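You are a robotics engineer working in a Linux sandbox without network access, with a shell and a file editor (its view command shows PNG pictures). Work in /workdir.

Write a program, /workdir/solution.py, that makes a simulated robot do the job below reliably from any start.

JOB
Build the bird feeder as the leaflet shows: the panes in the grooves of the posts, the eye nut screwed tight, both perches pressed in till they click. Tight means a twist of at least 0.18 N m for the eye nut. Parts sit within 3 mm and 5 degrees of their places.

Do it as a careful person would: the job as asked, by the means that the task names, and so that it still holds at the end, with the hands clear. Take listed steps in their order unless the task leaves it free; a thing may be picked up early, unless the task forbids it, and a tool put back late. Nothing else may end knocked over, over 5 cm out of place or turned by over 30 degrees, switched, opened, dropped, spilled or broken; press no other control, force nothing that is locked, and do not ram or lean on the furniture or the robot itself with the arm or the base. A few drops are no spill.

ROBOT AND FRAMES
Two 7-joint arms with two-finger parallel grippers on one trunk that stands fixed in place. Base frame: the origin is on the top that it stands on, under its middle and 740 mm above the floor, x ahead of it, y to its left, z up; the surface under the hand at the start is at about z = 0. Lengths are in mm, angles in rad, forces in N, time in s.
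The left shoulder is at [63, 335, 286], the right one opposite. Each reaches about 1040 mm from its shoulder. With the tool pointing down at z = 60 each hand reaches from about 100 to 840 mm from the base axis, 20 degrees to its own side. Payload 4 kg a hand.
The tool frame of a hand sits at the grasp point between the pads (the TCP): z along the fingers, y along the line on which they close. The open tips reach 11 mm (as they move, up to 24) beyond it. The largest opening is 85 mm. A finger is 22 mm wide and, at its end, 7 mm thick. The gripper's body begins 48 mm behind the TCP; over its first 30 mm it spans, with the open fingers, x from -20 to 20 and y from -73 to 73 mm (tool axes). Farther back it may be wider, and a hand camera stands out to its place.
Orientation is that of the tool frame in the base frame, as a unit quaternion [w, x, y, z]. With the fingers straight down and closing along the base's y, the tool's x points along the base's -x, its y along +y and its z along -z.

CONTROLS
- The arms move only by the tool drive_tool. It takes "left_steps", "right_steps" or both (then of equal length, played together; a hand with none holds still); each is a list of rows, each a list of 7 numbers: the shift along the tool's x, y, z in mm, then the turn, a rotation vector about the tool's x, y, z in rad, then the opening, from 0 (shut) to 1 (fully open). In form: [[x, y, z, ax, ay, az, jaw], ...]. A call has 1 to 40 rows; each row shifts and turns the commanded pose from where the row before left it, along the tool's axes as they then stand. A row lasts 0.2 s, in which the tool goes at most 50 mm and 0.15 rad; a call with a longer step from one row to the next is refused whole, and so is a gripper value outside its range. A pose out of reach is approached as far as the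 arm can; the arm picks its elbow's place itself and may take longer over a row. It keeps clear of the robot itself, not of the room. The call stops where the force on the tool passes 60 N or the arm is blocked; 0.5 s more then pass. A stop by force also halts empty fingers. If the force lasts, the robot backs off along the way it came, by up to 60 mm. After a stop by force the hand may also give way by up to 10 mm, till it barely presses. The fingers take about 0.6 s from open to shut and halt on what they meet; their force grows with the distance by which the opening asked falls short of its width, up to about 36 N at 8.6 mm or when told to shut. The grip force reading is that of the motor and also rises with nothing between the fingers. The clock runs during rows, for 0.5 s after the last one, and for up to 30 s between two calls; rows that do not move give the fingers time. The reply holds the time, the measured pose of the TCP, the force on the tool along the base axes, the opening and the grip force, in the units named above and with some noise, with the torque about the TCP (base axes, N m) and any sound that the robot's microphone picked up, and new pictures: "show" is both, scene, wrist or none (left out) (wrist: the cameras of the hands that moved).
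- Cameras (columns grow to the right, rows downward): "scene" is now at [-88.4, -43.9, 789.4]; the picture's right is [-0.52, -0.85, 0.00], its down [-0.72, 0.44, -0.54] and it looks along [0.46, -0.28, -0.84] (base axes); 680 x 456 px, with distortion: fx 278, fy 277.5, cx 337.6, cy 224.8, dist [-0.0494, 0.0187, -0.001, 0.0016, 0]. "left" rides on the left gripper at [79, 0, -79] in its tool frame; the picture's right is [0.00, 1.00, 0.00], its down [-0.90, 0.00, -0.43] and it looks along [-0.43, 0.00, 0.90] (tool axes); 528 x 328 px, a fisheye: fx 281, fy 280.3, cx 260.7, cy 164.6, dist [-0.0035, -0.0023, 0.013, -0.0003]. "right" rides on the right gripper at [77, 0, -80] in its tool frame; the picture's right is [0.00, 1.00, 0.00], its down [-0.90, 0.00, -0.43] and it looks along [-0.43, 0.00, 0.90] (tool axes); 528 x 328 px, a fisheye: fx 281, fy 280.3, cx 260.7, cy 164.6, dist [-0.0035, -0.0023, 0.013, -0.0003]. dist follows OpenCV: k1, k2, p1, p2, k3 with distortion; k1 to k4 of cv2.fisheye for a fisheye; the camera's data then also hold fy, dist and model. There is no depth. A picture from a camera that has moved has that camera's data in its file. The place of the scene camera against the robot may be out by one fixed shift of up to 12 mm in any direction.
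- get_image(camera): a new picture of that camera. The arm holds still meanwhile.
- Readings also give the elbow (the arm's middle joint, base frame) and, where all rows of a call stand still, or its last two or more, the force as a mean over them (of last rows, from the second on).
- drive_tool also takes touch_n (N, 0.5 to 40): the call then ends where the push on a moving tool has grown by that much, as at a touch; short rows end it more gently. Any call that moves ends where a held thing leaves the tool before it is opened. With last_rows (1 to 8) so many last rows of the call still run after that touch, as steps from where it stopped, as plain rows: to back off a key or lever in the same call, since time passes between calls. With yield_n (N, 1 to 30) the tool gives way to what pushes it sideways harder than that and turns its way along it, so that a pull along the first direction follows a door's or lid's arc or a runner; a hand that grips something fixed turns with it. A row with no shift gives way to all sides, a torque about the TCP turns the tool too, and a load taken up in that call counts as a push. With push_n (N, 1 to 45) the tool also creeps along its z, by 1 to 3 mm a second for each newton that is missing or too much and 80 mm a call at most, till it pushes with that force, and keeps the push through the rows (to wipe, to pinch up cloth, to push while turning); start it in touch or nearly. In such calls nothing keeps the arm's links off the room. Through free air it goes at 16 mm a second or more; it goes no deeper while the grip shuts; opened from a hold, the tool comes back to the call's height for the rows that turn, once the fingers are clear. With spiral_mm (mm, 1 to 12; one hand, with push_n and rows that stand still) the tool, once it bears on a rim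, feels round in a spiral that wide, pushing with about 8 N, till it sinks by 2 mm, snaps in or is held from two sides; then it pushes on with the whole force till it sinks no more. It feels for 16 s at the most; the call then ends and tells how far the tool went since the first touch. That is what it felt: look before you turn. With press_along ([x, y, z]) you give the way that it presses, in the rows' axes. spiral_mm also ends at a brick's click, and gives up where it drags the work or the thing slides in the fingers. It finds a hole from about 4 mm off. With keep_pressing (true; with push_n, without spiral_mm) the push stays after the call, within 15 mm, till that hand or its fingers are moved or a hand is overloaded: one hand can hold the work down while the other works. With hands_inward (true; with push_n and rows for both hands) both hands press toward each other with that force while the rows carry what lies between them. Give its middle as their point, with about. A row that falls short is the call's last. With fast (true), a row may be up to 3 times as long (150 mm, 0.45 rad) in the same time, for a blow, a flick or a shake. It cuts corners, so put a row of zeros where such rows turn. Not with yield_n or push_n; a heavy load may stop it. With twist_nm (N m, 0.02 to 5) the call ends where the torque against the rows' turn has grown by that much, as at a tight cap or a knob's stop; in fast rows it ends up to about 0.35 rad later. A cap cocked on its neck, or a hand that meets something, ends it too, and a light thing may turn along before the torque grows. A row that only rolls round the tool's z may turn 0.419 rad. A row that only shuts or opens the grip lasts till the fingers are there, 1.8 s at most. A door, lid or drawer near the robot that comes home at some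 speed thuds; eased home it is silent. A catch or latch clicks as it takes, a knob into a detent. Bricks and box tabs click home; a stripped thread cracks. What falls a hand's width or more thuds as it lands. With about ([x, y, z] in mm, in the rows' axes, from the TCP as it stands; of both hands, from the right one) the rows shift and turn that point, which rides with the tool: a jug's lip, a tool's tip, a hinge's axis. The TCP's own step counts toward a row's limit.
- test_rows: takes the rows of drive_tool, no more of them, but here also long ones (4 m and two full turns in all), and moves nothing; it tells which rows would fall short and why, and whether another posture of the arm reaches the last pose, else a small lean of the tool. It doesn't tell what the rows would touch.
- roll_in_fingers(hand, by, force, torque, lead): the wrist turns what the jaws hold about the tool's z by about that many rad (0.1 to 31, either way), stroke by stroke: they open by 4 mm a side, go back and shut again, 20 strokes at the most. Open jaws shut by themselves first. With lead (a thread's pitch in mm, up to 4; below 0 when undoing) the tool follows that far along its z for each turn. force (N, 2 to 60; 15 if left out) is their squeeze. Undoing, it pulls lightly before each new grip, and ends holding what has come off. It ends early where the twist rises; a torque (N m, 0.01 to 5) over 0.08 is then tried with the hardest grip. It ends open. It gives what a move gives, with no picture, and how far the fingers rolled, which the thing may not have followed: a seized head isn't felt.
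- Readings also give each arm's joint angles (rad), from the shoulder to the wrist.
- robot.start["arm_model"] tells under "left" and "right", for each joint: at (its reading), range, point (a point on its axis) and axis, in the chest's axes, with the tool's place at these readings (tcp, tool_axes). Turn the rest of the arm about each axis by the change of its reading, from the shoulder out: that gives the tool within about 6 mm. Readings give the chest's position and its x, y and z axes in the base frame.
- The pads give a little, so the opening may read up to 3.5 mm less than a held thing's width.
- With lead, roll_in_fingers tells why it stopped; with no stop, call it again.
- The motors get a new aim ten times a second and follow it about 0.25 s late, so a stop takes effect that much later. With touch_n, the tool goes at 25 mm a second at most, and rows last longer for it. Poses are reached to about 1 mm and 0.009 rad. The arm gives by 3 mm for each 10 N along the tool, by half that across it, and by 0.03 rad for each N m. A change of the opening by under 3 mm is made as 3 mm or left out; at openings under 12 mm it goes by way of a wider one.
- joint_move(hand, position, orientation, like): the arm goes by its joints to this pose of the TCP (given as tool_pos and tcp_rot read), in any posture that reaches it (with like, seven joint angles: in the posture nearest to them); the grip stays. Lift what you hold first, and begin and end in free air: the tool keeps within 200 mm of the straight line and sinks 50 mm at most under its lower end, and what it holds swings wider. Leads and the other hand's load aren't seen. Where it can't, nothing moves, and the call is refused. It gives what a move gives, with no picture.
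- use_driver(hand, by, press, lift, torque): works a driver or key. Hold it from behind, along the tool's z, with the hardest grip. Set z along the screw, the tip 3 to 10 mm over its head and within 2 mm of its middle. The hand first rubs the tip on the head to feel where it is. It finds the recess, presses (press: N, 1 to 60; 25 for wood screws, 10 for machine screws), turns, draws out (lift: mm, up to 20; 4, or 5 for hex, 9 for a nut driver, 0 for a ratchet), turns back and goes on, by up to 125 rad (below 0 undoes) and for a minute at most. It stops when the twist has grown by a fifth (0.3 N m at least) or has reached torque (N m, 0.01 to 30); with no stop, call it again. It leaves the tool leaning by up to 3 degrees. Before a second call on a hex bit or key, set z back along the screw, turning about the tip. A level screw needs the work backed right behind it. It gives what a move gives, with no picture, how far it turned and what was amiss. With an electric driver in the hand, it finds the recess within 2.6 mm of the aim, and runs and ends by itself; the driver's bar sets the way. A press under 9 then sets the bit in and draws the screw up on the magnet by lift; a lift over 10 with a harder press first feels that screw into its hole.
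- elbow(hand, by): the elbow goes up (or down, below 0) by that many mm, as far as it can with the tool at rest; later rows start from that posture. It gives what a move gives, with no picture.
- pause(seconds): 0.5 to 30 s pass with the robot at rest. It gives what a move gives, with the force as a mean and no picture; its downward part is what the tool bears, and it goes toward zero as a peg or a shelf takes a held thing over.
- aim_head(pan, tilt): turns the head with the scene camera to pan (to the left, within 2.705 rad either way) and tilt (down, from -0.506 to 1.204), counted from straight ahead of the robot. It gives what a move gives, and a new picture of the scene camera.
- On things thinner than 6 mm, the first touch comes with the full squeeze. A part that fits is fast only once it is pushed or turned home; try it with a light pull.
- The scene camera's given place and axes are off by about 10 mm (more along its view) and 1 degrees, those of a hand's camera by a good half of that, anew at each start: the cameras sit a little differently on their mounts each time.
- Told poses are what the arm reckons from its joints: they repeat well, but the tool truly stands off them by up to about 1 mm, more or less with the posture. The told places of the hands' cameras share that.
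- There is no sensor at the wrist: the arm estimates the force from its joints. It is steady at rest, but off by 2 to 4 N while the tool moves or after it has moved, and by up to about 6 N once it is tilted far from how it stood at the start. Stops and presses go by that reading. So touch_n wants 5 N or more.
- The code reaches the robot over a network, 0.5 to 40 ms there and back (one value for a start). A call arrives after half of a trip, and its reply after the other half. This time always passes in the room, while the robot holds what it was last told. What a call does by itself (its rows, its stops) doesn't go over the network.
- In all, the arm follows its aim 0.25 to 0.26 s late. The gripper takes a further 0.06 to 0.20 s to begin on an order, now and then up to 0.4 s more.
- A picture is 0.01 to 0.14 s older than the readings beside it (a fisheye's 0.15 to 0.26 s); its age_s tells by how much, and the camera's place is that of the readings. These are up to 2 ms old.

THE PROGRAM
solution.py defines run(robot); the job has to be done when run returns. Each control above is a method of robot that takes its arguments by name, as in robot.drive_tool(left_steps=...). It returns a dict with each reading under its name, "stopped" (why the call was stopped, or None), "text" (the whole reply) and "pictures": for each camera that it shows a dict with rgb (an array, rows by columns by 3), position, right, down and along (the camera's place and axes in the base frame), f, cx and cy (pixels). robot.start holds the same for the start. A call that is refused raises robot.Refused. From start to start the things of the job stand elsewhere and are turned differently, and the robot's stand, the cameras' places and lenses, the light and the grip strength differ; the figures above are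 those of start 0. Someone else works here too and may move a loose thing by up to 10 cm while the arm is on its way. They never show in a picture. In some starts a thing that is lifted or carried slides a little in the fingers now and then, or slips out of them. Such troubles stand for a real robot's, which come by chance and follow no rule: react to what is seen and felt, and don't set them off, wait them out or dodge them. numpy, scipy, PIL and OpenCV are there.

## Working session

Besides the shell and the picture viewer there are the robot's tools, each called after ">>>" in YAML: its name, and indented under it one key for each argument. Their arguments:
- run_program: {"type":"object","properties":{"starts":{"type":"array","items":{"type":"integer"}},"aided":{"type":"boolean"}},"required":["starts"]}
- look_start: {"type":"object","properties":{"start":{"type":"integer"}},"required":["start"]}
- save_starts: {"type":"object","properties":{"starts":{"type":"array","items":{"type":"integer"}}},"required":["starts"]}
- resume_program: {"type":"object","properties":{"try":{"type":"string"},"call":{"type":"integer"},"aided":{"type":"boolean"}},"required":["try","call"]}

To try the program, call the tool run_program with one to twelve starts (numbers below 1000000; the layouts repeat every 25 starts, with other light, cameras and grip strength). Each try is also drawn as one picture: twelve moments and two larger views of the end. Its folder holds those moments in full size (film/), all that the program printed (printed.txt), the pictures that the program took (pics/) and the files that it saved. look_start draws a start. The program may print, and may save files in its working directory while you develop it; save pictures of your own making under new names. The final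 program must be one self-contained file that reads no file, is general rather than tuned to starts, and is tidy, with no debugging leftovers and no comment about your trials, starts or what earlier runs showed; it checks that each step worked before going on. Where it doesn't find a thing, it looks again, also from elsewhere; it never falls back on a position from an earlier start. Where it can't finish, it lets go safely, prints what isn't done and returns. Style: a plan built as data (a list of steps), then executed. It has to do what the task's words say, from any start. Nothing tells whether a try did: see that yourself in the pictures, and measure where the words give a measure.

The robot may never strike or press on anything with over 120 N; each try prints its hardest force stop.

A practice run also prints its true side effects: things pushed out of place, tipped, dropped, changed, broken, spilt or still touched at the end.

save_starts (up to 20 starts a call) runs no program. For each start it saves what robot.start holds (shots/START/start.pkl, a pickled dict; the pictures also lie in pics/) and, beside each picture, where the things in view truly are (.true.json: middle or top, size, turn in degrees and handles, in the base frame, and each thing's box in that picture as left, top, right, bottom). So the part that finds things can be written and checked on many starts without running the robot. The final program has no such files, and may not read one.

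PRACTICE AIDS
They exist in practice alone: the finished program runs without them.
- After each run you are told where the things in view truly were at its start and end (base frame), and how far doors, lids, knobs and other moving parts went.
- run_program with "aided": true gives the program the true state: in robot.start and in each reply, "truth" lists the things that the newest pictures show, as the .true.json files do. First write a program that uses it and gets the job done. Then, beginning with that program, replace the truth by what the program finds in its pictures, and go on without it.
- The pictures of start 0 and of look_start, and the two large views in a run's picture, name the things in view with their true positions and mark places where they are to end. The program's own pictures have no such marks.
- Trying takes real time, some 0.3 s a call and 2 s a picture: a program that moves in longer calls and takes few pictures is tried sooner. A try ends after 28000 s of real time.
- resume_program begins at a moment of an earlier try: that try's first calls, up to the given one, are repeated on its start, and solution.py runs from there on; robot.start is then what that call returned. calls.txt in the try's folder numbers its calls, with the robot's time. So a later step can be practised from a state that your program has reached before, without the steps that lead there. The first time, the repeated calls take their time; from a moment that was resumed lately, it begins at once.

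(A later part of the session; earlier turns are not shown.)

```bash
cd /workdir && cat src/10_geometry.py src/20_parts.py src/25_kinds.py
```

```text
"""Builds the bird feeder of the leaflet, guided by the hand cameras and by touch.

Lengths are in mm. A pose is a 4 x 4 matrix; angles given to helpers are in degrees.
"""
import itertools
from copy import copy
from dataclasses import dataclass, replace

import cv2
import numpy as np
from scipy.optimize import least_squares
from scipy.spatial import ConvexHull, cKDTree
from scipy.spatial.transform import Rotation


# ---------------------------------------------------------------- poses

def shift(x=0.0, y=0.0, z=0.0):
    pose = np.eye(4)
    pose[:3, 3] = x, y, z
    return pose


def turn(axis, degrees):
    pose = np.eye(4)
    pose[:3, :3] = Rotation.from_euler(axis, degrees, degrees=True).as_matrix()
    return pose


def twist(step):
    """The pose of a shift (mm) and a rotation vector (rad)."""
    pose = shift(*step[:3])
    pose[:3, :3] = cv2.Rodrigues(np.array(step[3:6], float))[0]
    return pose


def untwist(pose):
    return np.r_[pose[:3, 3], Rotation.from_matrix(pose[:3, :3]).as_rotvec()]


def inv(pose):
    out = np.eye(4)
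    out[:3, :3] = pose[:3, :3].T
    out[:3, 3] = -pose[:3, 3] @ pose[:3, :3]
    return out


def apply(pose, points):
    return np.asarray(points, float) @ pose[:3, :3].T + pose[:3, 3]


def unit(vectors):
    return vectors / (np.linalg.norm(vectors, axis=-1, keepdims=True) + 1e-12)


def wrap(degrees, period=360.0):
    return (degrees + period / 2) % period - period / 2


def heading(vector):
    return np.degrees(np.arctan2(vector[1], vector[0]))


def angle_between(a, b):
    return np.degrees(np.arccos(np.clip(unit(a) @ unit(b), -1, 1)))


def swing(a, b, degrees=None):
    """The turn from one direction towards another: all the way, or by so much."""
    axis = unit(np.cross(a, b + (1e-6, 0, 0)))
    return twist(np.r_[0, 0, 0, axis * np.radians(angle_between(a, b) if degrees is None else degrees)])


def blend(a, b, share):
    """The pose part of the way from a to b: straight in place, even in turn."""
    pose = a @ twist(np.r_[0, 0, 0, share * untwist(inv(a) @ b)[3:]])
    pose[:3, 3] = a[:3, 3] + share * (b[:3, 3] - a[:3, 3])
    return pose


def raised(pose, by):
    return shift(z=by) @ pose


def levelled(pose):
    """The pose set flat on the table."""
    return shift(*pose[:2, 3]) @ turn("z", heading(pose[:3, 0]))


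def some(rows, count):
    """So many of the rows, spread evenly."""
    return rows[np.unique(np.linspace(0, len(rows) - 1, count).astype(int))]


DOWN = turn("y", 180)
UP = np.array([0.0, 0.0, 1.0])
SIDES = (-1, 1)


# ---------------------------------------------------------------- shapes

def block(x, y, z):
    return np.array(list(itertools.product(x, y, z)), float)


def square(half, z):
    return np.array([(half, half, z), (-half, half, z), (-half, -half, z), (half, -half, z)], float)


def circle(radius, z, count=16):
    a = np.arange(count) * 2 * np.pi / count
    return np.c_[radius * np.cos(a), radius * np.sin(a), np.full(count, float(z))]


class Shape:
    """Convex solids, which hide and collide, and marks: points on lines that show in a picture.

    A mark with a radius lies on the middle line of a round bar and stands for one side of its outline.
    The skin is points on the solids, the core is points inside them.
    """

    def __init__(self, colours=(), spacing=3.0):
        self.colours, self.spacing = colours, spacing
        self.solids, self.balls = [], []
        self.skin, self.core = np.zeros((0, 3)), np.zeros((0, 3))
        self.low, self.high = np.zeros(3), np.zeros(3)
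        self.marks = np.zeros((0, 9))

    def solid(self, *corners, skin=7.0):
        corners = np.vstack(corners)
        hull = ConvexHull(corners)
        _, first = np.unique(hull.equations.round(4), axis=0, return_index=True)
        self.solids.append(hull.equations[first])
        middle = (corners.min(0) + corners.max(0)) / 2
        self.balls.append((middle, np.linalg.norm(corners - middle, axis=1).max()))
        points = []
        for a, b, c in corners[hull.simplices]:
            n = int(max(map(np.linalg.norm, (a - b, b - c, c - a))) / skin) + 1
            i, j = np.triu_indices(n + 1)
            points.append(a + np.outer(i, b - a) / n + np.outer(j - i, c - a) / n)
        points = np.vstack([corners] + points)
        _, first = np.unique(np.round(points / (0.8 * skin)), axis=0, return_index=True)
        self.skin = np.vstack([self.skin, corners, points[first]])
        self.core = np.vstack([self.core, middle + 0.7 * (points[first] - middle)])
        self.low, self.high = self.skin.min(0), self.skin.max(0)
        return self

    def _mark(self, points, tangents, radii, taper=0.0):
        for side in SIDES if np.any(radii) else (0,):
            label = self.marks[-1, 8] + 1 if len(self.marks) else 0
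            ones = np.ones((len(points), 1))
            rows = np.c_[points, ones * tangents, side * radii * ones[:, 0], ones * (taper, label)]
            self.marks = np.vstack([self.marks, rows])
        return self

    def line(self, a, b, radius=0.0, taper=0.0):
        a, b = np.array(a, float), np.array(b, float)
        length = np.linalg.norm(b - a)
        n = int(np.clip(length / self.spacing + 0.3, 1, 12 + length / (3 * self.spacing)))
        margin = min(0.5, 1.2 / length)
        shares = margin + (1 - 2 * margin) * (np.arange(n) + 0.5) / n
        return self._mark(a + np.outer(shares, b - a), unit(b - a), radius - taper * length * shares, taper)

    def loop(self, corners):
        for a, b in zip(corners, np.roll(corners, -1, axis=0)):
            self.line(a, b)
        return self

    def ring(self, radius, pose, thickness=0.0, count=24):
        points = circle(radius, 0, count)
        return self._mark(apply(pose, points), unit(np.cross(UP, points)) @ pose[:3, :3].T, thickness)

    def prism(self, low, high):
        """A solid between two outlines, with all its edges marked."""
        self.solid(low, high).loop(low).loop(high)
        for a, b in zip(low, high):
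            self.line(a, b)
        return self

    def box(self, x, y, z):
        corners = block(x, y, z)
        return self.prism(corners[[0, 2, 6, 4]], corners[[1, 3, 7, 5]])

    def add(self, other, pose):
        """Takes in a shape that stands at a pose in this one's frame."""
        self.colours = list({*self.colours, *other.colours})
        self.skin, self.core = np.vstack([self.skin, apply(pose, other.skin)]), np.vstack([self.core, apply(pose, other.core)])
        self.low, self.high = self.skin.min(0), self.skin.max(0)
        self.solids += [planes @ inv(pose) for planes in other.solids]
        self.balls += [(apply(pose, middle), radius) for middle, radius in other.balls]
        points, tangents, rest = np.split(other.marks, [3, 6], axis=1)
        labels = (0, 0, self.marks[:, 8].max(initial=-1) + 1)
        self.marks = np.vstack([self.marks, np.c_[apply(pose, points), tangents @ pose[:3, :3].T, rest + labels]])
        return self

    def distance(self, points, within=40.0):
        """How far the nearest of the points is from the solids; it never tells too much."""
        best = within
        for planes, (middle, radius) in zip(self.solids, self.balls):
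            near = points[np.sum((points - middle) ** 2, axis=1) < (radius + max(best, 0)) ** 2]
            if len(near):
                best = min(best, (near @ planes[:, :3].T + planes[:, 3]).max(1).min())
        return best

    def gap(self, other, pose, within=40.0):
        """The room between this shape and another one that stands at a pose in its frame."""
        for a, b, where in ((self, other, pose), (other, self, inv(pose))):
            points = apply(where, b.skin)
            points = points[np.all((points > a.low - abs(within)) & (points < a.high + abs(within)), axis=1)]
            if not len(points):
                break
            within = a.distance(points, within)
        return within

    def cast(self, eye, ways, grow=0.0):
        """How far rays from the eye go till they meet the solids, grown by so much, and the face that they meet."""
        depth, face = np.full(len(ways), np.inf), np.zeros(len(ways), int)
        for number, (planes, (middle, radius)) in enumerate(zip(self.solids, self.balls)):
            along = ways @ (middle - eye)
            near = np.flatnonzero(np.sum((middle - eye) ** 2) - along ** 2 < (radius + 2 * abs(grow)) ** 2)
            if len(near):
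                rate = ways[near] @ planes[:, :3].T
                rate[np.abs(rate) < 1e-9] = 1e-9
                cut = (grow - planes[:, :3] @ eye - planes[:, 3]) / rate
                entries = np.where(rate < 0, cut, 0)
                enter = entries.max(1)
                hit = (0 < enter) & (enter < np.where(rate > 0, cut, np.inf).min(1).clip(None, depth[near]))
                depth[near[hit]], face[near[hit]] = enter[hit], 100 * number + entries[hit].argmax(1)
        return depth, face

    def hides(self, eye, points, grow):
        return self.cast(eye, unit(points - eye), grow)[0] < np.linalg.norm(points - eye, axis=1)


# ---------------------------------------------------------------- the kit

DECK, RAIL_TOP, WALL_TOP, ROD_TOP, ROD_RADIUS = 18.0, 33.0, 30.0, 201.0, 3.0
SOCKET_AT, SOCKET_HALF = 46.0, 6.0
NOTCH_AT, NOTCH_HALF, NOTCH_FLOOR, RAIL_AT = 108.0, 5.3, 22.0, 70.0
POST_LENGTH, POST_HALF, TENON, TENON_HALF = 131.0, 8.95, 16.0, 5.7
GROOVE_HALF, GROOVE_DEPTH, SILL = 2.0, 4.0, 12.0
PANE_HALF, PANE_HEIGHT, PANE_THICK = 40.5, 100.0, 3.0
CONE_RADIUS, CONE_RIM, CONE_SKIRT, CONE_HEIGHT, NECK_RADIUS, BORE = 29.9, 3.0, 22.0, 40.0, 8.8, 4.2
ROOF_HALF, ROOF_RIM, ROOF_EAVE, RIM_OUT, RIM_IN = 82.0, 6.0, 12.0, 61.8, 57.5
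KNOB_FOOT, KNOB_HALF, ROOF_HEIGHT = 46.0, 17.0, 68.0
NUT_RADIUS, NUT_BASE, NUT_NECK, EYE_AT, EYE_RADIUS, EYE_WIRE = 9.8, 8.2, 14.0, 25.1, 10.8, 2.6
PERCH_HALF, PERCH_RADIUS = 82.0, 5.0
BOARD_X, BOARD_Y, BOARD_TOP = 149.7, 134.6, 8.0
RACK_AT, RACK_HALF, RACK_LONG, RACK_TOP, RACK_PITCH = 105.0, 16.0, 119.8, 25.8, 65.0
SLOTS_NEAR, SLOTS_FAR, SLOTS_APART, SLOT_HALF, BAR_HALF, BAR_OUT, BAR_TOP = -100.0, 0.0, 62.0, 2.2, 35.0, 10.1, 23.8

# A colour is red and blue against green, as logarithms counted from those of the table, and their scatter.
TABLE_WOOD, RED_WOOD, PALE_WOOD = (0.0, 0.0, 0.04), (0.155, 0.09, 0.075), (-0.14, 0.11, 0.05)
CREAM, GREEN, BRASS = (-0.27, 0.33, 0.04), (-0.71, 0.16, 0.12), (-0.09, -0.26, 0.12)
GLASS, GLASS_OVER_WOOD = (-0.38, 0.37, 0.1), (-0.09, 0.26, 0.06)
BURNT_OUT = (-1.0, 1.0, 0.04)       # stands for any pale thing in too much light


def floor_shape():
    """The rod stands on the origin; the rails run along x."""
    shape = Shape([RED_WOOD], 4.0)
    inner, outer = NOTCH_AT - NOTCH_HALF, NOTCH_AT + NOTCH_HALF
    shape.solid(block((-75, 75), (-65, 65), (0, DECK)), skin=12)
    shape.solid(circle(ROD_RADIUS, DECK, 8), circle(ROD_RADIUS, ROD_TOP, 8), skin=4)
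    shape.line((0, 0, ROD_TOP - 20), (0, 0, ROD_TOP - 2), ROD_RADIUS)
    for side in SIDES:
        y = (side * (RAIL_AT - 5), side * (RAIL_AT + 5))
        shape.solid(block((-122, 122), y, (0, NOTCH_FLOOR)))
        shape.solid(block((side * 75, side * 83), (-65, 65), (0, WALL_TOP)))
        for x in ((-122, -outer), (-inner, inner), (outer, 122)):
            shape.solid(block(x, y, (NOTCH_FLOOR - 1, RAIL_TOP)))
            shape.loop(block(x, y, (RAIL_TOP,))[[0, 1, 3, 2]])
        for x in (75, 83):
            shape.line((side * x, -62, WALL_TOP), (side * x, 62, WALL_TOP))
        for other in SIDES:
            shape.loop(square(SOCKET_HALF, DECK) + (side * SOCKET_AT, other * SOCKET_AT, 0))
    return shape


def post_shape():
    """The foot of the tenon is the origin; the grooves face +x and +y."""
    shape = Shape([RED_WOOD], 3.0)
    h, g, deep, sill = POST_HALF, GROOVE_HALF, POST_HALF - GROOVE_DEPTH, TENON + SILL
    shape.solid(square(h, TENON), square(h, POST_LENGTH)).solid(square(4, 0), square(TENON_HALF, 3), square(TENON_HALF, TENON + 1))
    outline = [(-h, -h), (h, -h), (h, -g), (deep, -g), (deep, g), (h, g),
               (h, h), (g, h), (g, deep), (-g, deep), (-g, h), (-h, h)]
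    shape.loop(np.array([(x, y, POST_LENGTH) for x, y in outline])).loop(square(h, TENON)).loop(square(TENON_HALF, 3))
    for x, y in outline:
        if h in (abs(x), abs(y)):
            shape.line((x, y, TENON if abs(x) == abs(y) else sill), (x, y, POST_LENGTH))
    return shape.line((h, -g, sill), (h, g, sill)).line((-g, h, sill), (g, h, sill))


def pane_shape():
    """The middle of the lower edge is the origin; y is across the glass. The corners are cut off."""
    shape = Shape([GLASS, GLASS_OVER_WOOD, BURNT_OUT], 4.0)
    w, t = PANE_HALF, PANE_THICK / 2
    ends = block((2 - w, w - 2), (-t, t), (0, PANE_HEIGHT))
    shape.solid(ends, block((-w, w), (-t, t), (3, PANE_HEIGHT - 3))).loop(ends[[0, 2, 6, 4]]).loop(ends[[1, 3, 7, 5]])
    for x, y in itertools.product(SIDES, SIDES):
        shape.line((x * w, y * t, 3), (x * w, y * t, PANE_HEIGHT - 3))
    return shape


def cone_shape():
    shape = Shape([GREEN], 2.5)
    shape.solid(circle(CONE_RADIUS, 0), circle(CONE_RADIUS, CONE_RIM), circle(NECK_RADIUS, CONE_SKIRT))
    shape.solid(circle(NECK_RADIUS, CONE_SKIRT - 1), circle(NECK_RADIUS, CONE_HEIGHT))
    shape.ring(CONE_RADIUS, shift(), count=48).ring(CONE_RADIUS, shift(z=CONE_RIM), count=48)
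    shape.ring(NECK_RADIUS, shift(z=CONE_SKIRT)).ring(NECK_RADIUS - 0.5, shift(z=CONE_HEIGHT))
    shape.line((0, 0, CONE_RIM), (0, 0, CONE_SKIRT), CONE_RADIUS, (CONE_RADIUS - NECK_RADIUS) / (CONE_SKIRT - CONE_RIM))
    return shape.line((0, 0, CONE_SKIRT), (0, 0, CONE_HEIGHT), NECK_RADIUS).ring(BORE, shift(z=CONE_HEIGHT), count=16)


def roof_shape():
    """A rim under the eaves goes round the posts."""
    shape = Shape([GREEN], 5.0)
    under, eave, foot = square(ROOF_HALF, ROOF_RIM), square(ROOF_HALF, ROOF_EAVE), square(KNOB_HALF, KNOB_FOOT)
    shape.solid(under, eave, foot).solid(square(RIM_OUT, 0), square(RIM_OUT, ROOF_RIM + 1), skin=12)
    shape.loop(under).loop(eave).loop(square(RIM_OUT, 0)).loop(square(RIM_IN, 0))
    shape.prism(foot, square(KNOB_HALF, ROOF_HEIGHT - 2)).ring(3.4, shift(z=ROOF_HEIGHT), count=12)
    for a, b in zip(eave, foot):
        shape.line(a, b)
    return shape


def nut_shape():
    """The eye stands in the plane of x and z."""
    shape = Shape([BRASS], 2.0)
    shape.solid(circle(NUT_RADIUS, 0), circle(NUT_RADIUS, NUT_BASE), circle(6, NUT_NECK))
    eye = shift(z=EYE_AT) @ turn("x", 90)
    middles = apply(eye, circle(EYE_RADIUS, 0, 8))
    for a, b in zip(middles, np.roll(middles, 1, axis=0)):
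        bead = block((-1, 1), (-2.2, 2.2), (-1, 1))
        shape.solid(a + bead, b + bead)
    shape.ring(EYE_RADIUS, eye, EYE_WIRE, 32).ring(NUT_RADIUS, shift()).ring(NUT_RADIUS, shift(z=NUT_BASE))
    return shape.line((0, 0, 0), (0, 0, NUT_BASE), NUT_RADIUS)


def board_shape(*colours):
    corners = block((-BOARD_X, BOARD_X), (-BOARD_Y, BOARD_Y), (0, BOARD_TOP))
    return Shape([CREAM, BURNT_OUT, *colours], 5.0).solid(corners, skin=18).loop(corners[[1, 3, 7, 5]])


def stand_on(shape, x, y, top):
    """Adds a block to a board, with the edges of its top marked."""
    corners = block(x, y, (BOARD_TOP - 1, top))
    return shape.solid(corners).loop(corners[[1, 3, 7, 5]])


def rack_holes():
    return [(RACK_AT, RACK_PITCH * k) for k in (-1.5, -0.5, 0.5, 1.5)]


def pane_slots():
    return list(itertools.product((SLOTS_NEAR, SLOTS_FAR), (-SLOTS_APART, SLOTS_APART)))


def rack_shape():
    """The board with the rack of posts and the slots for the panes."""
    shape = stand_on(board_shape(PALE_WOOD), (RACK_AT - RACK_HALF, RACK_AT + RACK_HALF), (-RACK_LONG, RACK_LONG), RACK_TOP)
    for x, y in rack_holes():
        shape.loop(square(SOCKET_HALF, RACK_TOP) + (x, y, 0))
    for (x, y), side in itertools.product(pane_slots(), SIDES):
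        stand_on(shape, (x + side * SLOT_HALF, x + side * BAR_OUT), (y - BAR_HALF, y + BAR_HALF), BAR_TOP)
    return shape


def perch_shape():
    """It lies along x, about the origin."""
    shape = Shape([PALE_WOOD, BURNT_OUT], 3.0)
    ends = [shift(x=side * PERCH_HALF) @ turn("y", 90) for side in SIDES]
    shape.solid(*(apply(end, circle(PERCH_RADIUS, 0, 12)) for end in ends), skin=5)
    for end in ends:
        shape.ring(PERCH_RADIUS, end, count=14)
    return shape.line((-PERCH_HALF, 0, 0), (PERCH_HALF, 0, 0), PERCH_RADIUS)


def fingertip(gap):
    """How far the tips reach beyond the grasp point at this opening."""
    return np.sqrt(57.2 ** 2 - (gap / 2 - 4.9) ** 2) - 32.4


def hand_shape(gap):
    """The gripper with its camera and the wrist, in the tool frame."""
    shape = Shape()
    half, tip = gap / 2, fingertip(gap)
    knuckle = (62 + 0.3 * gap - 0.0027 * gap ** 2, -64 - 0.27 * gap)
    for s in SIDES:
        shape.solid(block((-11, 11), (s * half, s * (half + 7)), (tip - 38, tip)), skin=4)
        shape.solid(block((-8, 8), (s * (half + 6), s * (half + 13.5)), (tip - 42, tip - 7)), skin=4)
        heel = [(half + 1, tip - 39), (half + 27, tip - 42), (half + 32, tip - 47)]
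        shape.solid([(x, s * y, z) for x in (-14, 14) for y, z in
                     heel + [knuckle, (knuckle[0] - 4, knuckle[1] - 7), (34, -93), (8, -76)]])
        shape.solid([(x, s * y, z) for x in (-20, 20) for y, z in
                     [(half + 1, tip - 41), (half + 15, tip - 43), (20, -80), (7, -76)]])
    shape.solid(block((-20, 20), (-25, 25), (-48,)), block((-20, 20), (-42, 42), (-80, -102)))
    shape.solid(circle(39, -100, 12), circle(47, -190, 12), circle(47, -340, 12), skin=11)
    shape.solid([(x, y, z) for y in (-16, 16) for x, z in ((68, -94), (90, -83), (99, -104), (77, -115))])
    shape.solid([(x, y, z) for y in (-7, 7) for x, z in ((36, -118), (36, -126), (72, -103), (74, -110))])
    shape.solid(block((35, 74), (-47, 47), (-140, -167)), skin=10)
    return shape.solid(block((-62, -36), (-20, 20), (-83, -118)), skin=10)


FLOOR, POST, PANE = floor_shape(), post_shape(), pane_shape()
CONE, ROOF, NUT, PERCH = cone_shape(), roof_shape(), nut_shape(), perch_shape()
RACK, BOARD = rack_shape(), board_shape()

TABLE_EDGE = 725.0

# Room that is kept for the leaflet on its stand, and for the basket and the tray beside it.
FURNITURE = Shape([CREAM, GLASS, GLASS_OVER_WOOD, BURNT_OUT, TABLE_WOOD, RED_WOOD, PALE_WOOD, GREEN] * 2)
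FURNITURE.solid(block((120, 185), (-540, 20), (0, 275)), block((358,), (-540, 20), (0,)), skin=25)
FURNITURE.solid(block((120, 415), (-845, -657), (0, 100)), skin=25).solid(block((130, 425), (250, 380), (0, 48)), skin=25)
HANDS = {}


def hand(gap):
    gap = int(np.clip(round(gap / 2) * 2, 0, 86))
    if gap not in HANDS:
        HANDS[gap] = hand_shape(gap)
    return HANDS[gap]


# ---------------------------------------------------------------- how each part is held and where it belongs

def spins(count, axis="z"):
    return [turn(axis, 360 * k / count) for k in range(count)]


def upended(height):
    return shift(z=height) @ turn("y", 180)


@dataclass(eq=False)
class Grip:
    pose: np.ndarray        # of the tool, on the part
    width: float            # between the pads
    opening: float          # of the fingers on their way in and out
    feel: bool = False      # the fingertips go down till they touch what the part lies on


def hold(place, yaw=0.0, lean=0.0, reach=0.0):
    """The tool's pose on a part. It leans towards its camera, and the place lies so far beyond the TCP."""
    return shift(*place) @ turn("z", yaw) @ turn("y", -lean) @ DOWN @ shift(z=-reach)


def reach_for(width, depth, slant):
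    """The reach at which slanting fingers end so far under a place."""
    slant = np.radians(slant)
    return fingertip(width) - (depth - 11 * abs(np.sin(slant))) / np.cos(slant)


def lying_grips(heights, yaws, leans, width, opening, depth, feel=False, dip=0.0):
    """Grips for a part that lies on its side with its head dipping by so much, with the camera either way.
    The lower corners of slanting pads take hold."""
    grips = []
    for lean, side, z, yaw in itertools.product(leans, SIDES, heights, yaws):
        slant = np.radians(90 - lean + dip)
        sine, cosine = abs(np.sin(slant)), np.cos(slant)
        aside = max(11 - depth / (sine + cosine), 0) * np.clip(3 * slant, -1, 1)
        reach = fingertip(width) - (depth - (11 - abs(aside)) * sine) / cosine
        grips.append(Grip(hold((0, 0, z), yaw, side * lean, reach) @ shift(x=side * aside), width, opening, feel))
    return grips


def rim_grips(*ways):
    """Grips on the faces of a pane, each given as the lean and the x and z at which the fingertips end."""
    return [Grip(hold((side * x, 0, z), 0, side * lean, fingertip(PANE_THICK)), PANE_THICK, 16)
            for lean, x, z in ways for side in SIDES]


@dataclass(eq=False)
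class Kind:
    name: str
    shape: Shape
    turns: list             # turns that leave it as it was
    tells: tuple = (1, 1, 1)  # the axes about which a turn of it shows
    twins: list = ()        # turns that leave it nearly as it was
    lies: list = ()         # ways in which it can come to rest, the best first
    topples: float = 50.0   # from how far off the best of them it falls into it
    grips: list = ()        # the best first; a thing with none is not lifted
    spare_grips: list = ()  # these only serve to stand it up again
    seats: list = ()        # poses in the floor's frame
    seat_turns: list = ()   # if given, it is set in only in these of its turns
    play: tuple = (2.5, 2.5, 2.5, 4, 4, 4)  # how far off a seat it may be, along and about its own axes
    entry: float = 0.0      # how far above its seat it begins to engage
    slides: float = 0.0     # from how far above its seat it slides home by itself
    slender: bool = False   # the hand's own camera does not show well enough how it is held
    hands: tuple = ("right", "left")


QUARTERS, UPRIGHT, PRONE = (180, 270, 0, 90), np.eye(4), turn("x", 90)
ROOF_AT, ROOF_TOP, NUT_AT = 127.0, 195.0, 197.0

FLOORS = Kind("floor", FLOOR, spins(2))
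RACKS = Kind("board with the rack", RACK, spins(1), twins=spins(2)[1:])
BOARDS = Kind("plain board", BOARD, spins(2))
CONES = Kind(
    "seed cone", CONE, spins(24), tells=(1, 1, 0), lies=[UPRIGHT, turn("x", 118), turn("x", 118)],
    grips=[Grip(hold((0, 0, 39.5), lean=45, reach=12), 2 * NECK_RADIUS, 34)],
    spare_grips=[Grip(hold((0, 0, 39.5), lean=lean, reach=12), 2 * NECK_RADIUS, 34) for lean in (0, -35)]
    + lying_grips([33], [0], (100, 85, 115, 70), 2 * NECK_RADIUS, 28, 7, dip=29)
    + lying_grips([CONE_RIM / 2], [0], (105, 90, 120, 75, 140, 160), 2 * CONE_RADIUS, 72, 12, dip=29),
    seats=[shift(z=DECK)], play=(2.5, 2.5, 2.5, 4, 4, 180), entry=ROD_TOP - DECK, slides=120)
POSTS = Kind(
    "post", POST, spins(1), twins=spins(4)[1:] + [upended(POST_LENGTH) @ spin for spin in spins(4)],
    lies=[PRONE, PRONE, UPRIGHT],
    grips=[Grip(hold((0, 0, 123), yaw), 2 * POST_HALF, 34) for yaw in QUARTERS]
    + lying_grips((121, 104, 84), QUARTERS, (45, 60, 75, 90), 2 * POST_HALF, 28, 6.5),
    spare_grips=lying_grips((64, 44, 24), QUARTERS, (90, 65, 115, 45, 135), 2 * POST_HALF, 28, 6.5)
    + lying_grips((121, 96, 74), QUARTERS, (115, 135), 2 * POST_HALF, 28, 6.5)
    + lying_grips((24,), QUARTERS, (160,), 2 * POST_HALF, 28, 12)
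    + lying_grips((70, 95, 45, 121, 24), [yaw for yaw in range(0, 360, 22) if 10 < yaw % 90 < 80], (90, 60, 120),
                  2 * POST_HALF, 30, 2),
    seats=[spin @ shift(-SOCKET_AT, -SOCKET_AT, DECK - TENON) for spin in spins(4)], entry=TENON,
    slender=True, hands=("right",))
PANES = Kind(
    "pane", PANE, spins(2) + [upended(PANE_HEIGHT) @ spin for spin in spins(2)], lies=[PRONE, PRONE, UPRIGHT],
    grips=[Grip(hold((x, 0, 110)), PANE_THICK, 22) for x in (-22, 22)]
    + rim_grips((0, 0, 86), (30, -20, 84), (30, 10, 86), (55, -22, 84))
    + lying_grips((80, 62), [90], (60, 75, 90), 2 * PANE_HALF, 85, 0.5, feel=True),
    spare_grips=lying_grips((50, 70, 85), [90], (90, 70, 110), 2 * PANE_HALF, 85, 0.5, feel=True)
    + rim_grips(*itertools.product((90, 55, 125), [-26], (50, 82))),
    seats=[spin @ shift(0, -SOCKET_AT, DECK + SILL) for spin in spins(4)], seat_turns=spins(2),
    entry=POST_LENGTH - TENON - SILL, slides=65, slender=True, hands=("right",))
ROOFS = Kind(
    "roof", ROOF, spins(4), lies=[UPRIGHT, UPRIGHT, turn("x", 140)],
    grips=[Grip(hold((0, 0, 72)), 2 * KNOB_HALF, 52)],
    spare_grips=[Grip(hold((0, 0, 57), lean=lean, reach=reach_for(2 * KNOB_HALF, 9, lean)), 2 * KNOB_HALF, 52) for lean in (25, -25)]
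    + [Grip(shift(x, ROOF_HALF - 14, 12) @ turn("x", 80) @ turn("z", yaw) @ shift(z=-fingertip(13)), 13, 30)
       for x in (0, 35, -35) for yaw in (0, 180)],
    seats=[shift(z=ROOF_AT)], seat_turns=spins(2), entry=ROD_TOP - ROOF_AT)
NUTS = Kind(
    "eye nut", NUT, spins(2), lies=[UPRIGHT, turn("x", 105), turn("y", 82)], topples=12.0,
    grips=[Grip(hold((0, 0, 40)), 2 * EYE_WIRE, 38)],
    spare_grips=lying_grips([EYE_AT + 4], [0], (45, 60, 82), 2 * EYE_WIRE, 20, 9, dip=-8)
    + lying_grips([EYE_AT], [90], (65, 75, 104), 2 * (EYE_RADIUS + EYE_WIRE), 36, 2.5, feel=True, dip=14)
    + [grip for depth in (6, 1.5) for grip in
       lying_grips([2], range(0, 180, 30), (100, 78, 120, 140), 2 * NUT_RADIUS, 27, depth, dip=10)]
    + [Grip(shift(z=19) @ turn("z", yaw) @ turn("x", side * 90) @ shift(z=3 - fingertip(38)), 38, 48)
       for yaw in range(0, 180, 20) for side in SIDES],
    seats=[shift(z=NUT_AT) @ turn("z", 120)], seat_turns=spins(1), play=(2.5, 2.5, 7, 6, 6, 180), entry=ROD_TOP - NUT_AT)
PERCHES = Kind(
    "perch", PERCH, [a @ b for a in spins(2) for b in spins(24, "x")], tells=(0, 1, 1), lies=[UPRIGHT],
    grips=[Grip(hold((x, 0, 0), lean=lean, reach=reach_for(2 * PERCH_RADIUS, depth, lean)), 2 * PERCH_RADIUS, 20)
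           for lean in (0, -42, -55, 42, 55, -30, 30) for x in (0, 15, -15, 30, -30) for depth in (7, 3)],
    seats=[spin @ shift(NOTCH_AT, 0, NOTCH_FLOOR + PERCH_RADIUS) @ turn("z", 90) for spin in spins(2)],
    play=(1.8, 2.5, 2.5, 180, 4, 4), entry=11.0, slides=6.0, hands=("left", "right"))
```

```bash
cd /workdir && cat src/30_vision.py src/35_search.py
```

```text
# ---------------------------------------------------------------- pictures

TABLE, ROOM = -1, -2        # what shows where no known thing does


def tones_of(rgb):
    return np.log((rgb[..., ::2] + 4.0) / (rgb[..., 1:2] + 4.0))


def likeness(tones, colours):
    """How likely these tones are on a thing of these colours."""
    return sum(np.exp(-0.5 * np.sum((tones - (red, blue)) ** 2, axis=-1) / scatter ** 2) / scatter ** 2
               for red, blue, scatter in colours)


def table_tone(pictures):
    """The tone of the wooden table in some pictures, which tells the camera's colour cast."""
    tones = np.vstack([tones_of(cv2.GaussianBlur(picture["rgb"], (0, 0), 1.5)[::3, ::3]).reshape(-1, 2)
                       for picture in pictures])
    tone = np.array([0.33, -0.52])
    for scatter in np.linspace(0.07, 0.03, 12):
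        tone = np.average(tones, 0, likeness(tones, [(*tone, scatter)]) + 1e-12)
    return tone


class View:
    """A picture of a hand's fisheye camera. The mount holds the error of the camera's told place."""

    def __init__(self, picture, tool, gap, mount, cast):
        self.rgb = np.asarray(picture["rgb"], np.float32)
        self.smooth = cv2.GaussianBlur(self.rgb, (0, 0), 0.6)
        self.tones = tones_of(cv2.GaussianBlur(self.rgb, (0, 0), 0.9)) - cast
        self.tones[np.all(self.smooth[..., :2] > (247, 232), axis=2)] = BURNT_OUT[:2]
        self.told = shift(*picture["position"])
        axes = np.array([picture[key] for key in ("right", "down", "along")]).T
        self.told[:3, :3] = Rotation.from_matrix(axes).as_matrix()
        self.focal = np.array([picture["f"], picture["fy"]])
        self.centre = np.array([picture["cx"], picture["cy"]])
        self.lens = np.array(picture["dist"])
        self.size = np.array(self.rgb.shape[1::-1])
        self.tool, self.gap, self.mount = tool, gap, mount

    @property
    def camera(self):
        return self.told @ twist(self.mount)

    def _spread(self, angle):
        k, a = self.lens, angle ** 2
        return 1 + a * (k[0] + a * (k[1] + a * (k[2] + a * k[3])))

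    def project(self, points, camera=None):
        local = apply(inv(self.camera if camera is None else camera), points)
        off = np.hypot(local[..., 0], local[..., 1]) + 1e-9
        angle = np.arctan2(off, local[..., 2])
        return local[..., :2] * (angle * self._spread(angle) / off)[..., None] * self.focal + self.centre

    def rays(self, pixels):
        flat = (np.asarray(pixels, float) - self.centre) / self.focal
        seen = np.linalg.norm(flat, axis=-1) + 1e-9
        angle = seen
        for _ in range(6):
            angle = seen / self._spread(angle)
        local = np.concatenate([flat * (np.sin(angle) / seen)[..., None], np.cos(angle)[..., None]], axis=-1)
        return local @ self.camera[:3, :3].T

    def inside(self, pixels, margin=4):
        return np.all((pixels > margin) & (pixels < self.size - 1 - margin), axis=-1)

    def hidden(self, points, others):
        eye = self.camera[:3, 3]
        out = np.zeros(len(points), bool)
        for shape, pose, grow in [(fingers(self.gap), self.tool, 1.0)] + [(*other, 0.5) for other in others]:
            back = inv(pose)
            out |= shape.hides(apply(back, eye), apply(back, points), grow)
        return out

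    def compare(self, pixels, shape, others):
        """For some pixels: how far off the known things are, which of their faces shows, and how much
        rather (0 to 1) the colour is that of the shape than theirs."""
        rays, eye = self.rays(pixels), self.camera[:3, 3]
        columns, rows = pixels.round().astype(int).T
        tones = self.tones[rows, columns]
        past_table = eye[0] - eye[2] * rays[:, 0] / rays[:, 2].clip(None, -1e-3) > TABLE_EDGE
        depth, face, its = np.full(len(rays), 1e4), np.where(past_table, ROOM, TABLE), likeness(tones, shape.colours)
        theirs = likeness(tones, [TABLE_WOOD]) + 1.7 * its * past_table
        for number, (other, pose) in enumerate([(fingers(self.gap), self.tool), *others]):
            far, faces = other.cast(apply(inv(pose), eye), rays @ pose[:3, :3])
            front = far < depth
            depth[front], face[front] = far[front], faces[front] + 10000 * number
            theirs[front] = likeness(tones[front], other.colours)
        return depth, face, its / (its + theirs + 3.0)

    def colouring(self, shape, pose, others):
        """How well the colours bear a shape out, at each point of its core that this picture shows."""
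        points = apply(pose, some(shape.core, 150))
        pixels = self.project(points)
        points, pixels = points[self.inside(pixels)], pixels[self.inside(pixels)]
        depth, _, colour = self.compare(pixels, shape, others)
        return colour[np.linalg.norm(points - self.camera[:3, 3], axis=1) < depth]

    def outline(self, shape, pose, others=()):
        """The marks of a shape that this picture shows: their places on it, pixels, normals and labels."""
        eye = apply(inv(pose), self.camera[:3, 3])
        points, tangents, radii, tapers, labels = np.split(shape.marks, [3, 6, 7, 8], axis=1)
        ahead = np.sum((eye - points) * tangents, axis=1, keepdims=True)
        sight = eye - points - ahead * tangents
        lean = (np.abs(radii) - tapers * ahead) / (np.linalg.norm(sight, axis=1, keepdims=True) + 1e-9)
        outward = np.sign(radii) * unit(np.cross(tangents, sight)) * np.sqrt((1 - lean ** 2).clip(0)) + unit(sight) * lean
        points, tangents = points + np.abs(radii) * outward, unit(tangents - tapers * outward)
        pixels = self.project(apply(pose, points))
        run = self.project(apply(pose, points + 0.1 * tangents)) - pixels
        scale = 0.1 * self.focal[0] / np.linalg.norm(points - eye, axis=1)
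        keep = self.inside(pixels) & (np.linalg.norm(run, axis=1) > 0.12 * scale) & (np.abs(lean[:, 0]) < 1)
        keep[keep] = ~shape.hides(eye, points[keep], -0.12)
        keep[keep] = ~self.hidden(apply(pose, points[keep]), others)
        return points[keep], pixels[keep], unit(run[keep])[:, ::-1] * (1, -1), labels[keep, 0]

    def slopes(self, pixels, normals, reach):
        """How fast the colour changes along the normals, at half-pixel steps: the steps, slopes and their peaks."""
        steps = np.arange(-reach - 1.0, reach + 1.01, 0.5)
        line = pixels[:, None] + steps[:, None] * normals[:, None]
        sideways = normals[:, None, ::-1] * (1, -1)
        colours = sum(cv2.remap(self.smooth, (line + side * sideways).astype(np.float32), None, cv2.INTER_CUBIC,
                                borderMode=cv2.BORDER_REPLICATE) for side in (-1, 0, 1)) / 3
        slope = np.linalg.norm(colours[:, 2:] - colours[:, :-2], axis=2)
        return steps[2:-2], slope, (slope[:, 1:-1] >= slope[:, :-2]) & (slope[:, 1:-1] > slope[:, 2:])

    def edges(self, pixels, normals, reach):
        """How far along its normal the likeliest edge lies from each pixel, and how clear it is (0 to 1)."""
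        steps, slope, peaks = self.slopes(pixels, normals, reach)
        merit = np.sqrt(slope[:, 1:-1]) * peaks * np.exp(-0.5 * (steps / (0.7 * reach)) ** 2)
        rows, best = np.arange(len(pixels)), merit.argmax(1)
        a, b, c = (slope[rows, best + k] for k in range(3))
        offset = steps[best] + 0.25 * ((c - a) / np.maximum(2 * b - a - c, 1e-6)).clip(-1, 1)
        return offset, clearness(b) * (merit.max(1) > 0)


def clearness(slope):
    return ((slope - 3.0) / 12.0).clip(0, 1)


FINGERS = {}


def fingers(gap):
    """The part of the hand that its own camera sees."""
    whole = hand(gap)
    if whole not in FINGERS:
        FINGERS[whole] = Shape()
        FINGERS[whole].solids, FINGERS[whole].balls = whole.solids[:9], whole.balls[:9]
    return FINGERS[whole]


def crowding(pixels, normals, labels):
    """For each mark, the distance across to the nearest other line that runs beside it."""
    room = np.full(len(pixels), 9.0)
    i, j = cKDTree(pixels).query_pairs(12.0, output_type="ndarray").T
    beside = (labels[i] != labels[j]) & (np.abs(np.sum(normals[i] * normals[j], axis=1)) > 0.95)
    i, j = i[beside], j[beside]
    across = np.abs(np.sum((pixels[i] - pixels[j]) * normals[i], axis=1))
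    apart = across > 0.15
    np.minimum.at(room, np.r_[i[apart], j[apart]], np.r_[across[apart], across[apart]])
    return room


def weights_of(pixels, normals, labels):
    """Marks count for less on a long line, and where another line runs close beside them."""
    apart = ((crowding(pixels, normals, labels) - 1.0) / 2.5).clip(0.3, 1)
    return apart * (1 + np.bincount(labels.astype(int))[labels.astype(int)] / 6.0) ** -0.5


def match(view, shape, pose, others, reach):
    """Pairs the marks of a shape with edges in a picture: points, edge pixels, normals, weights and hits."""
    points, pixels, normals, labels = view.outline(shape, pose, others)
    if not len(points):
        return points, pixels, normals, np.zeros(0), np.zeros(0)
    offset, clear = view.edges(pixels, normals, reach)
    return (points, pixels + offset[:, None] * normals, normals, clear * weights_of(pixels, normals, labels),
            (np.abs(offset) < 1.0) * (clear > 0.15))


SCATTER = np.random.default_rng(0).standard_normal((1500, 6)) * np.linspace(0, 1.3, 1500)[:, None] ** 0.3


def sweep(shape, pivot, rest, views, slack, others, reach=24):
    """The step about the pivot that lays the most marks on edges, found by trying many at once."""
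    rates, profiles = [], []
    for view in views:
        points, pixels, normals, labels = view.outline(shape, pivot @ rest, others)
        if len(points):
            moved = [view.project(apply(pivot @ twist(step) @ rest, points)) for step in np.diag(slack / 50)]
            rates.append(50 * np.sum((np.array(moved) - pixels) * normals, axis=2))
            _, slope, peaks = view.slopes(pixels, normals, reach)
            profiles.append(np.sqrt(slope[:, 1:-1].clip(4, 60) - 4) / 6 * peaks * weights_of(pixels, normals, labels)[:, None])
    if not rates:
        return np.zeros(6)
    rates, profiles = np.hstack(rates), np.vstack(profiles).astype(np.float32)
    rows = np.arange(len(profiles))
    best = np.zeros((1, 6))
    for spread, blur, keep in ((1.0, 3.0, 6), (0.3, 2.0, 3), (0.1, 1.4, 1)):
        soft = cv2.filter2D(profiles, -1, np.exp(-0.5 * (np.arange(-8, 9) / blur) ** 2)[None]).clip(None, profiles.max())
        soft -= soft.mean(1, keepdims=True)
        soft[:, [0, -1]] = 0
        trials = np.vstack([best, np.resize(best, SCATTER.shape) + spread * SCATTER])
        columns = (2 * (trials @ rates + reach)).round().clip(0, 4 * reach).astype(int)
        merit = soft[rows, columns].sum(1) - 0.15 * np.sum(trials ** 2, axis=1)
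        best = trials[np.argsort(-merit)[:keep]]
    return best[0] * slack


def solve(residuals, start, slack, softness):
    """Robust least squares about zero; slack is how far each unknown may be expected from it."""
    x = start.copy()
    for _ in range(3):
        r = residuals(x)
        steps = np.diag(slack.clip(None, 1.0) * 1e-3)
        jacobian = np.array([(residuals(x + step)[0] - r[0]) / step.sum() for step in steps]).T
        weight = r[1] ** 2 / (1 + (r[0] / softness) ** 2) / 0.4 ** 2
        normal = jacobian.T @ (jacobian * weight[:, None]) + np.diag(slack ** -2.0)
        x = x - np.linalg.solve(normal, jacobian.T @ (weight * r[0]) + x / slack ** 2)
    return x


def spread(slack):
    return np.r_[slack[:3], np.radians(slack[3:])] + 1e-4


def misses(pairs, pose, mount=None):
    """How far the marks of a shape at this pose lie from the edges that they were paired with, and their weights."""
    offs = [np.sum((view.project(apply(pose, points), None if mount is None else view.told @ twist(mount)) - edges)
                   * normals, axis=1) for view, points, edges, normals, _, _ in pairs]
    return np.concatenate(offs), np.concatenate([pair[4] for pair in pairs])


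def share_found(pairs):
    found = np.concatenate([pair[5] for pair in pairs])
    return found.sum() / max(len(found), 12)


def fit(shape, pose, views, slack, others=(), pivot=None):
    """Refines a pose on the edges in some pictures; returns it and the share of its marks that were found.

    The slack (mm, then degrees) holds along the axes of the pivot, a pose that is the shape's own if left out.
    """
    pivot = pose if pivot is None else pivot
    rest, slack = inv(pivot) @ pose, spread(slack)
    step = sweep(shape, pivot, rest, views, slack, others)
    for reach in (2.5, 1.5, 1.5):
        pairs = [(view, *match(view, shape, pivot @ twist(step) @ rest, others, reach)) for view in views]
        step = solve(lambda x: misses(pairs, pivot @ twist(x) @ rest), step, slack, 0.3 * reach)
    return pivot @ twist(step) @ rest, share_found(pairs)


def fit_mount(shape, pose, views, slack, others, seen):
    """As fit, but it also mends the mount that the views share, in place. Each view has seen the shape at some pose."""
    mount = views[0].mount
    seen = [fit(shape, where, [view], (2, 2, 3, 0.5, 0.5, 1), others)[0] for view, where in zip(views, seen)]
    step, slack = np.r_[np.zeros(6), mount], np.r_[spread(slack), 8, 8, 8, 0.012, 0.012, 0.012]
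    for reach, softness in ((1.5, 8.0), (3.0, 1.0), (2.0, 0.6), (1.5, 0.45)):
        pairs = [(view, *match(view, shape, where, others, reach)) for view, where in zip(views, seen)]
        step = solve(lambda x: misses(pairs, pose @ twist(x), x[6:]), step, slack, softness)
        mount[:] = step[6:]
        seen = [pose @ twist(step)] * len(views)
    return seen[0], share_found(pairs)


def colour_share(shape, pose, views, others):
    """About 1 where the colours show the shape, 0.5 where it is of a colour with what is behind it, 0 where not."""
    colours = np.concatenate([view.colouring(shape, pose, others) for view in views])
    return colours.sum() / max(len(colours), 5)


def support(shape, pose, views, others):
    """How much more of a shape's outline is seen than is missing."""
    total = 0.0
    for view in views:
        _, pixels, normals, labels = view.outline(shape, pose, others)
        if len(pixels):
            offset, clear = view.edges(pixels, normals, 1.5)
            total += np.sum((np.sqrt(clear) * np.exp(-offset ** 2) - 0.5) * weights_of(pixels, normals, labels))
    return total


# ---------------------------------------------------------------- searching for a thing

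CHANCE = np.random.default_rng(1)
BEARINGS, UNSEEN = 8, 0.3
LEVELS = (0.0, BOARD_TOP, BOARD_TOP, DECK)
CLIMB = ((9, 5, 150), (7, 5, 100), (5, 3, 80), (4, 3, 60), (3, 3, 40), (2.5, 1, 36), (2, 1, 30), (1.2, 1, 30))


def on_table(points):
    return np.all((points > (335, -780, -1)) & (points < (TABLE_EDGE, 380, 260)), axis=-1)


class Chart:
    """Half-size maps of what a picture holds beside the known things: a shape's colour, and edges by bearing."""

    def __init__(self, view, shape, others):
        self.view, self.shape = view, shape
        grid = np.stack(np.meshgrid(*(np.arange(0, size - 1, 2.0) for size in view.size)), axis=-1)
        maps = view.compare(grid.reshape(-1, 2), shape, others)
        self.depth, face, self.colour = (np.float32(each).reshape(grid.shape[:2]) for each in maps)
        known = (cv2.morphologyEx(face, cv2.MORPH_GRADIENT, np.ones((3, 3))) > 0) | (face == ROOM)
        dx, dy = (cv2.Sobel(view.smooth, -1, *order, scale=1 / 8) for order in ((1, 0), (0, 1)))
        slopes = [np.linalg.norm(dy * np.cos(a) - dx * np.sin(a), axis=2) for a in np.arange(BEARINGS) * np.pi / BEARINGS]
        edges = [clearness(slopes[k] - 1.5 * slopes[k - BEARINGS // 2]) for k in range(BEARINGS)]
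        edges = [cv2.resize(edge, known.shape[::-1], interpolation=cv2.INTER_AREA) * ~known for edge in edges]
        self.edges = {width: np.array([np.maximum(cv2.GaussianBlur(cv2.dilate(edge, np.ones((width, width))), (0, 0), 0.4 * width),
                                                  UNSEEN * known) for edge in edges]) for width in (5, 3, 1)}

    def cells(self, points):
        """The pixels of some points, their rows and columns in the maps, and whether the picture shows them."""
        pixels = self.view.project(points)
        columns, rows = np.moveaxis((pixels / 2).round().clip(0, self.view.size // 2 - 1).astype(int), -1, 0)
        far = np.linalg.norm(points - self.view.camera[:3, 3], axis=-1)
        return pixels, rows, columns, self.view.inside(pixels) & (far < self.depth[rows, columns] + 4)

    def colour_at(self, points):
        _, rows, columns, shown = self.cells(points)
        return np.where(shown, self.colour[rows, columns], UNSEEN)

    def colour_merit(self, turns, places):
        return self.colour_at(some(self.shape.core, 10) @ turns.transpose(0, 2, 1) + places[:, None]).mean(1)

    def edge_merit(self, turns, places, width):
        marks = some(self.shape.marks, 24 if width > 1 else 60)
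        points, tangents = (marks[:, k:k + 3] @ turns.transpose(0, 2, 1) for k in (0, 3))
        points += places[:, None]
        points += marks[:, 6:7] * unit(np.cross(tangents, self.view.camera[:3, 3] - points))
        pixels, rows, columns, shown = self.cells(points)
        run = self.view.project(points + tangents) - pixels
        bearings = (np.arctan2(run[..., 1], run[..., 0]) * BEARINGS / np.pi).round().astype(int) % BEARINGS
        return np.where(shown, self.edges[width][bearings, rows, columns], 0.6 * UNSEEN).mean(1)


def scattered(kind, seeds, count, tumbled):
    """Random poses that each cover one of the seeds: at rest on a level, or also slanting and higher up."""
    shape = kind.shape
    slant = CHANCE.normal(size=(count, 3)) * (1, 1, 0) * CHANCE.choice((0, 0.15, 0.5, 1.3), (count, 1)) * tumbled
    turns = Rotation.from_euler("z", CHANCE.uniform(0, 2 * np.pi, (count, 1))) * Rotation.from_rotvec(slant)
    turns = turns.as_matrix() @ CHANCE.choice(kind.lies if tumbled else [np.eye(4)], count)[:, :3, :3]
    places = CHANCE.choice(seeds, count) - np.einsum("nij,nj->ni", turns, CHANCE.choice(shape.core, count))
    resting = -(turns[:, 2] @ shape.skin[ConvexHull(shape.skin).vertices].T).min(1)
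    resting += CHANCE.choice(LEVELS, count) * bool(kind.grips)
    places[:, 2] = np.where(CHANCE.random(count) < 0.25 * tumbled, np.maximum(places[:, 2], resting), resting)
    return turns, places


def climb(charts, kind, turns, places, tumbled):
    """Shakes each pose about, less and less, and keeps what suits the pictures better."""
    middle, size = (kind.shape.low + kind.shape.high) / 2, np.linalg.norm(kind.shape.high - kind.shape.low)
    freedom = np.array([1, 1, bool(kind.grips), tumbled, tumbled, 1]) / np.repeat([1, 0.4 * size], 3)
    for stride, width, keep in CLIMB:
        steps = CHANCE.normal(size=(len(turns), 30, 6)) * freedom * stride * np.linspace(0, 1.5, 30)[:, None]
        middles = (places + turns @ middle)[:, None] + steps[..., :3]
        turns = Rotation.from_rotvec(steps[..., 3:].reshape(-1, 3)).as_matrix() @ turns.repeat(30, axis=0)
        places = middles.reshape(-1, 3) - turns @ middle
        merits = sum(chart.edge_merit(turns, places, width) + 0.6 * chart.colour_merit(turns, places) for chart in charts)
        best = merits.reshape(-1, 30).argmax(1) + 30 * np.arange(len(steps))
        best = best[np.argsort(-merits[best])[:keep]]
        turns, places = turns[best], places[best]
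    return [np.vstack([np.c_[axes, place], (0, 0, 0, 1)]) for axes, place in zip(turns, places)]


def guesses(kind, views, others, middle, radius, tumbled):
    """Rough poses near a place where the pictures may show a thing of this kind, the likeliest first."""
    charts = [Chart(view, kind.shape, others) for view in views]
    seeds = CHANCE.uniform(-1, 1, (250000, 3)) * (radius, radius, 0) + (*middle[:2], 0)
    seeds[:, 2] = CHANCE.exponential(45 if tumbled else 20, len(seeds))
    seeds = seeds[on_table(seeds)]
    colours = np.prod([chart.colour_at(seeds) for chart in charts], axis=0) ** (1 / len(charts))
    odds = (colours - UNSEEN - 0.03).clip(1e-4) ** 2
    turns, places = scattered(kind, CHANCE.choice(seeds, 3000, p=odds / odds.sum()), 220000 if tumbled else 45000, tumbled)
    merits = sum(chart.colour_merit(turns, places) for chart in charts)
    best = np.argsort(-merits)[:len(merits) // 3]
    turns, places, merits = turns[best], places[best], merits[best]
    merits = 0.6 * merits + sum(chart.edge_merit(turns, places, 5) for chart in charts)
    best = np.argsort(-merits)[:240]
    poses = []
    for pose in climb(charts, kind, turns[best], places[best], tumbled):
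        if len(poses) < 5 and all(apart(kind, pose, other) > 5 for other in poses):
            poses.append(pose)
            yield pose


def apart(kind, a, b):
    """How far two poses of a thing are from each other, at its farthest point."""
    points = some(kind.shape.skin, 30)
    return min(np.linalg.norm(apply(a @ spin, points) - apply(b, points), axis=1).max() for spin in kind.turns)


FAINT, SURE, QUITE_SURE = 0.4, 0.55, 0.7


def sureness(shape, pose, share, views, others):
    """How well both edges and colours bear a fitted pose out (0 to 1). Glass has faint edges but a telling colour."""
    colour = colour_share(shape, pose, views, others)
    return min(share * min(colour / 0.36, 1.0) + 0.35 * max(colour - 0.45, 0) * (shape is PANE), 1.0)


def rests(kind, pose, others):
    """Whether a pose is on the table, on a board with its rests, or against something. Slender things need a prop to stand."""
    heights = apply(pose, kind.shape.skin)[:, 2]
    lies = (heights.mean() if kind.slender else heights.min()) < 20
    propped = lies or any(kind.shape.gap(other, inv(pose) @ where, 4.0) < 4 for other, where in others)
    return propped and heights.min() > -6 or not kind.grips


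def clashes(shape, pose, others):
    return any(other.distance(apply(inv(where) @ pose, shape.core), 0.0) < -2.5 for other, where in others)


def recognise(kind, poses, views, slack, others, guessed=False, margin=0.0):
    """Fits a thing near each of some poses, and then as its twins; returns the best pose and how sure it is.

    The slack is across and up (mm), then in tilt (degrees). A guessed pose may not reach into other things.
    A twin has to suit the pictures better by the margin.
    """
    shape = kind.shape
    middle, size = (shape.low + shape.high) / 2, np.linalg.norm((shape.high - shape.low)[:2])

    def refined(pose, across, up, tilt):
        spin = np.clip(np.degrees(2 * across / size), 3, 20) if pose[2, 2] > 0.9 else 3
        pivot = shift(*apply(pose, middle))
        pose, share = fit(shape, pose, views, (across, across, up, tilt, tilt, spin), others, pivot)
        possible = on_table(apply(pose, middle)) and rests(kind, pose, others) and not (guessed and clashes(shape, pose, others))
        return pose, sureness(shape, pose, share, views, others) * possible

    best = max((refined(pose, *slack) for pose in poses), key=lambda each: each[1], default=(None, 0.0))
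    if kind.twins and best[1] > 0.6 * SURE:
        found = [best] + [refined(best[0] @ twin, min(slack[0], 1.5), *slack[1:])
                          for twin in [UPRIGHT, *kind.twins] if (best[0] @ twin)[2, 2] > -0.7]
        merits = [support(shape, pose, views, others) + margin * (number < 2) - 100 * (pose[2, 2] < -0.7)
                  for number, (pose, _) in enumerate(found)]
        best = found[np.argmax(merits)]
    return best
```

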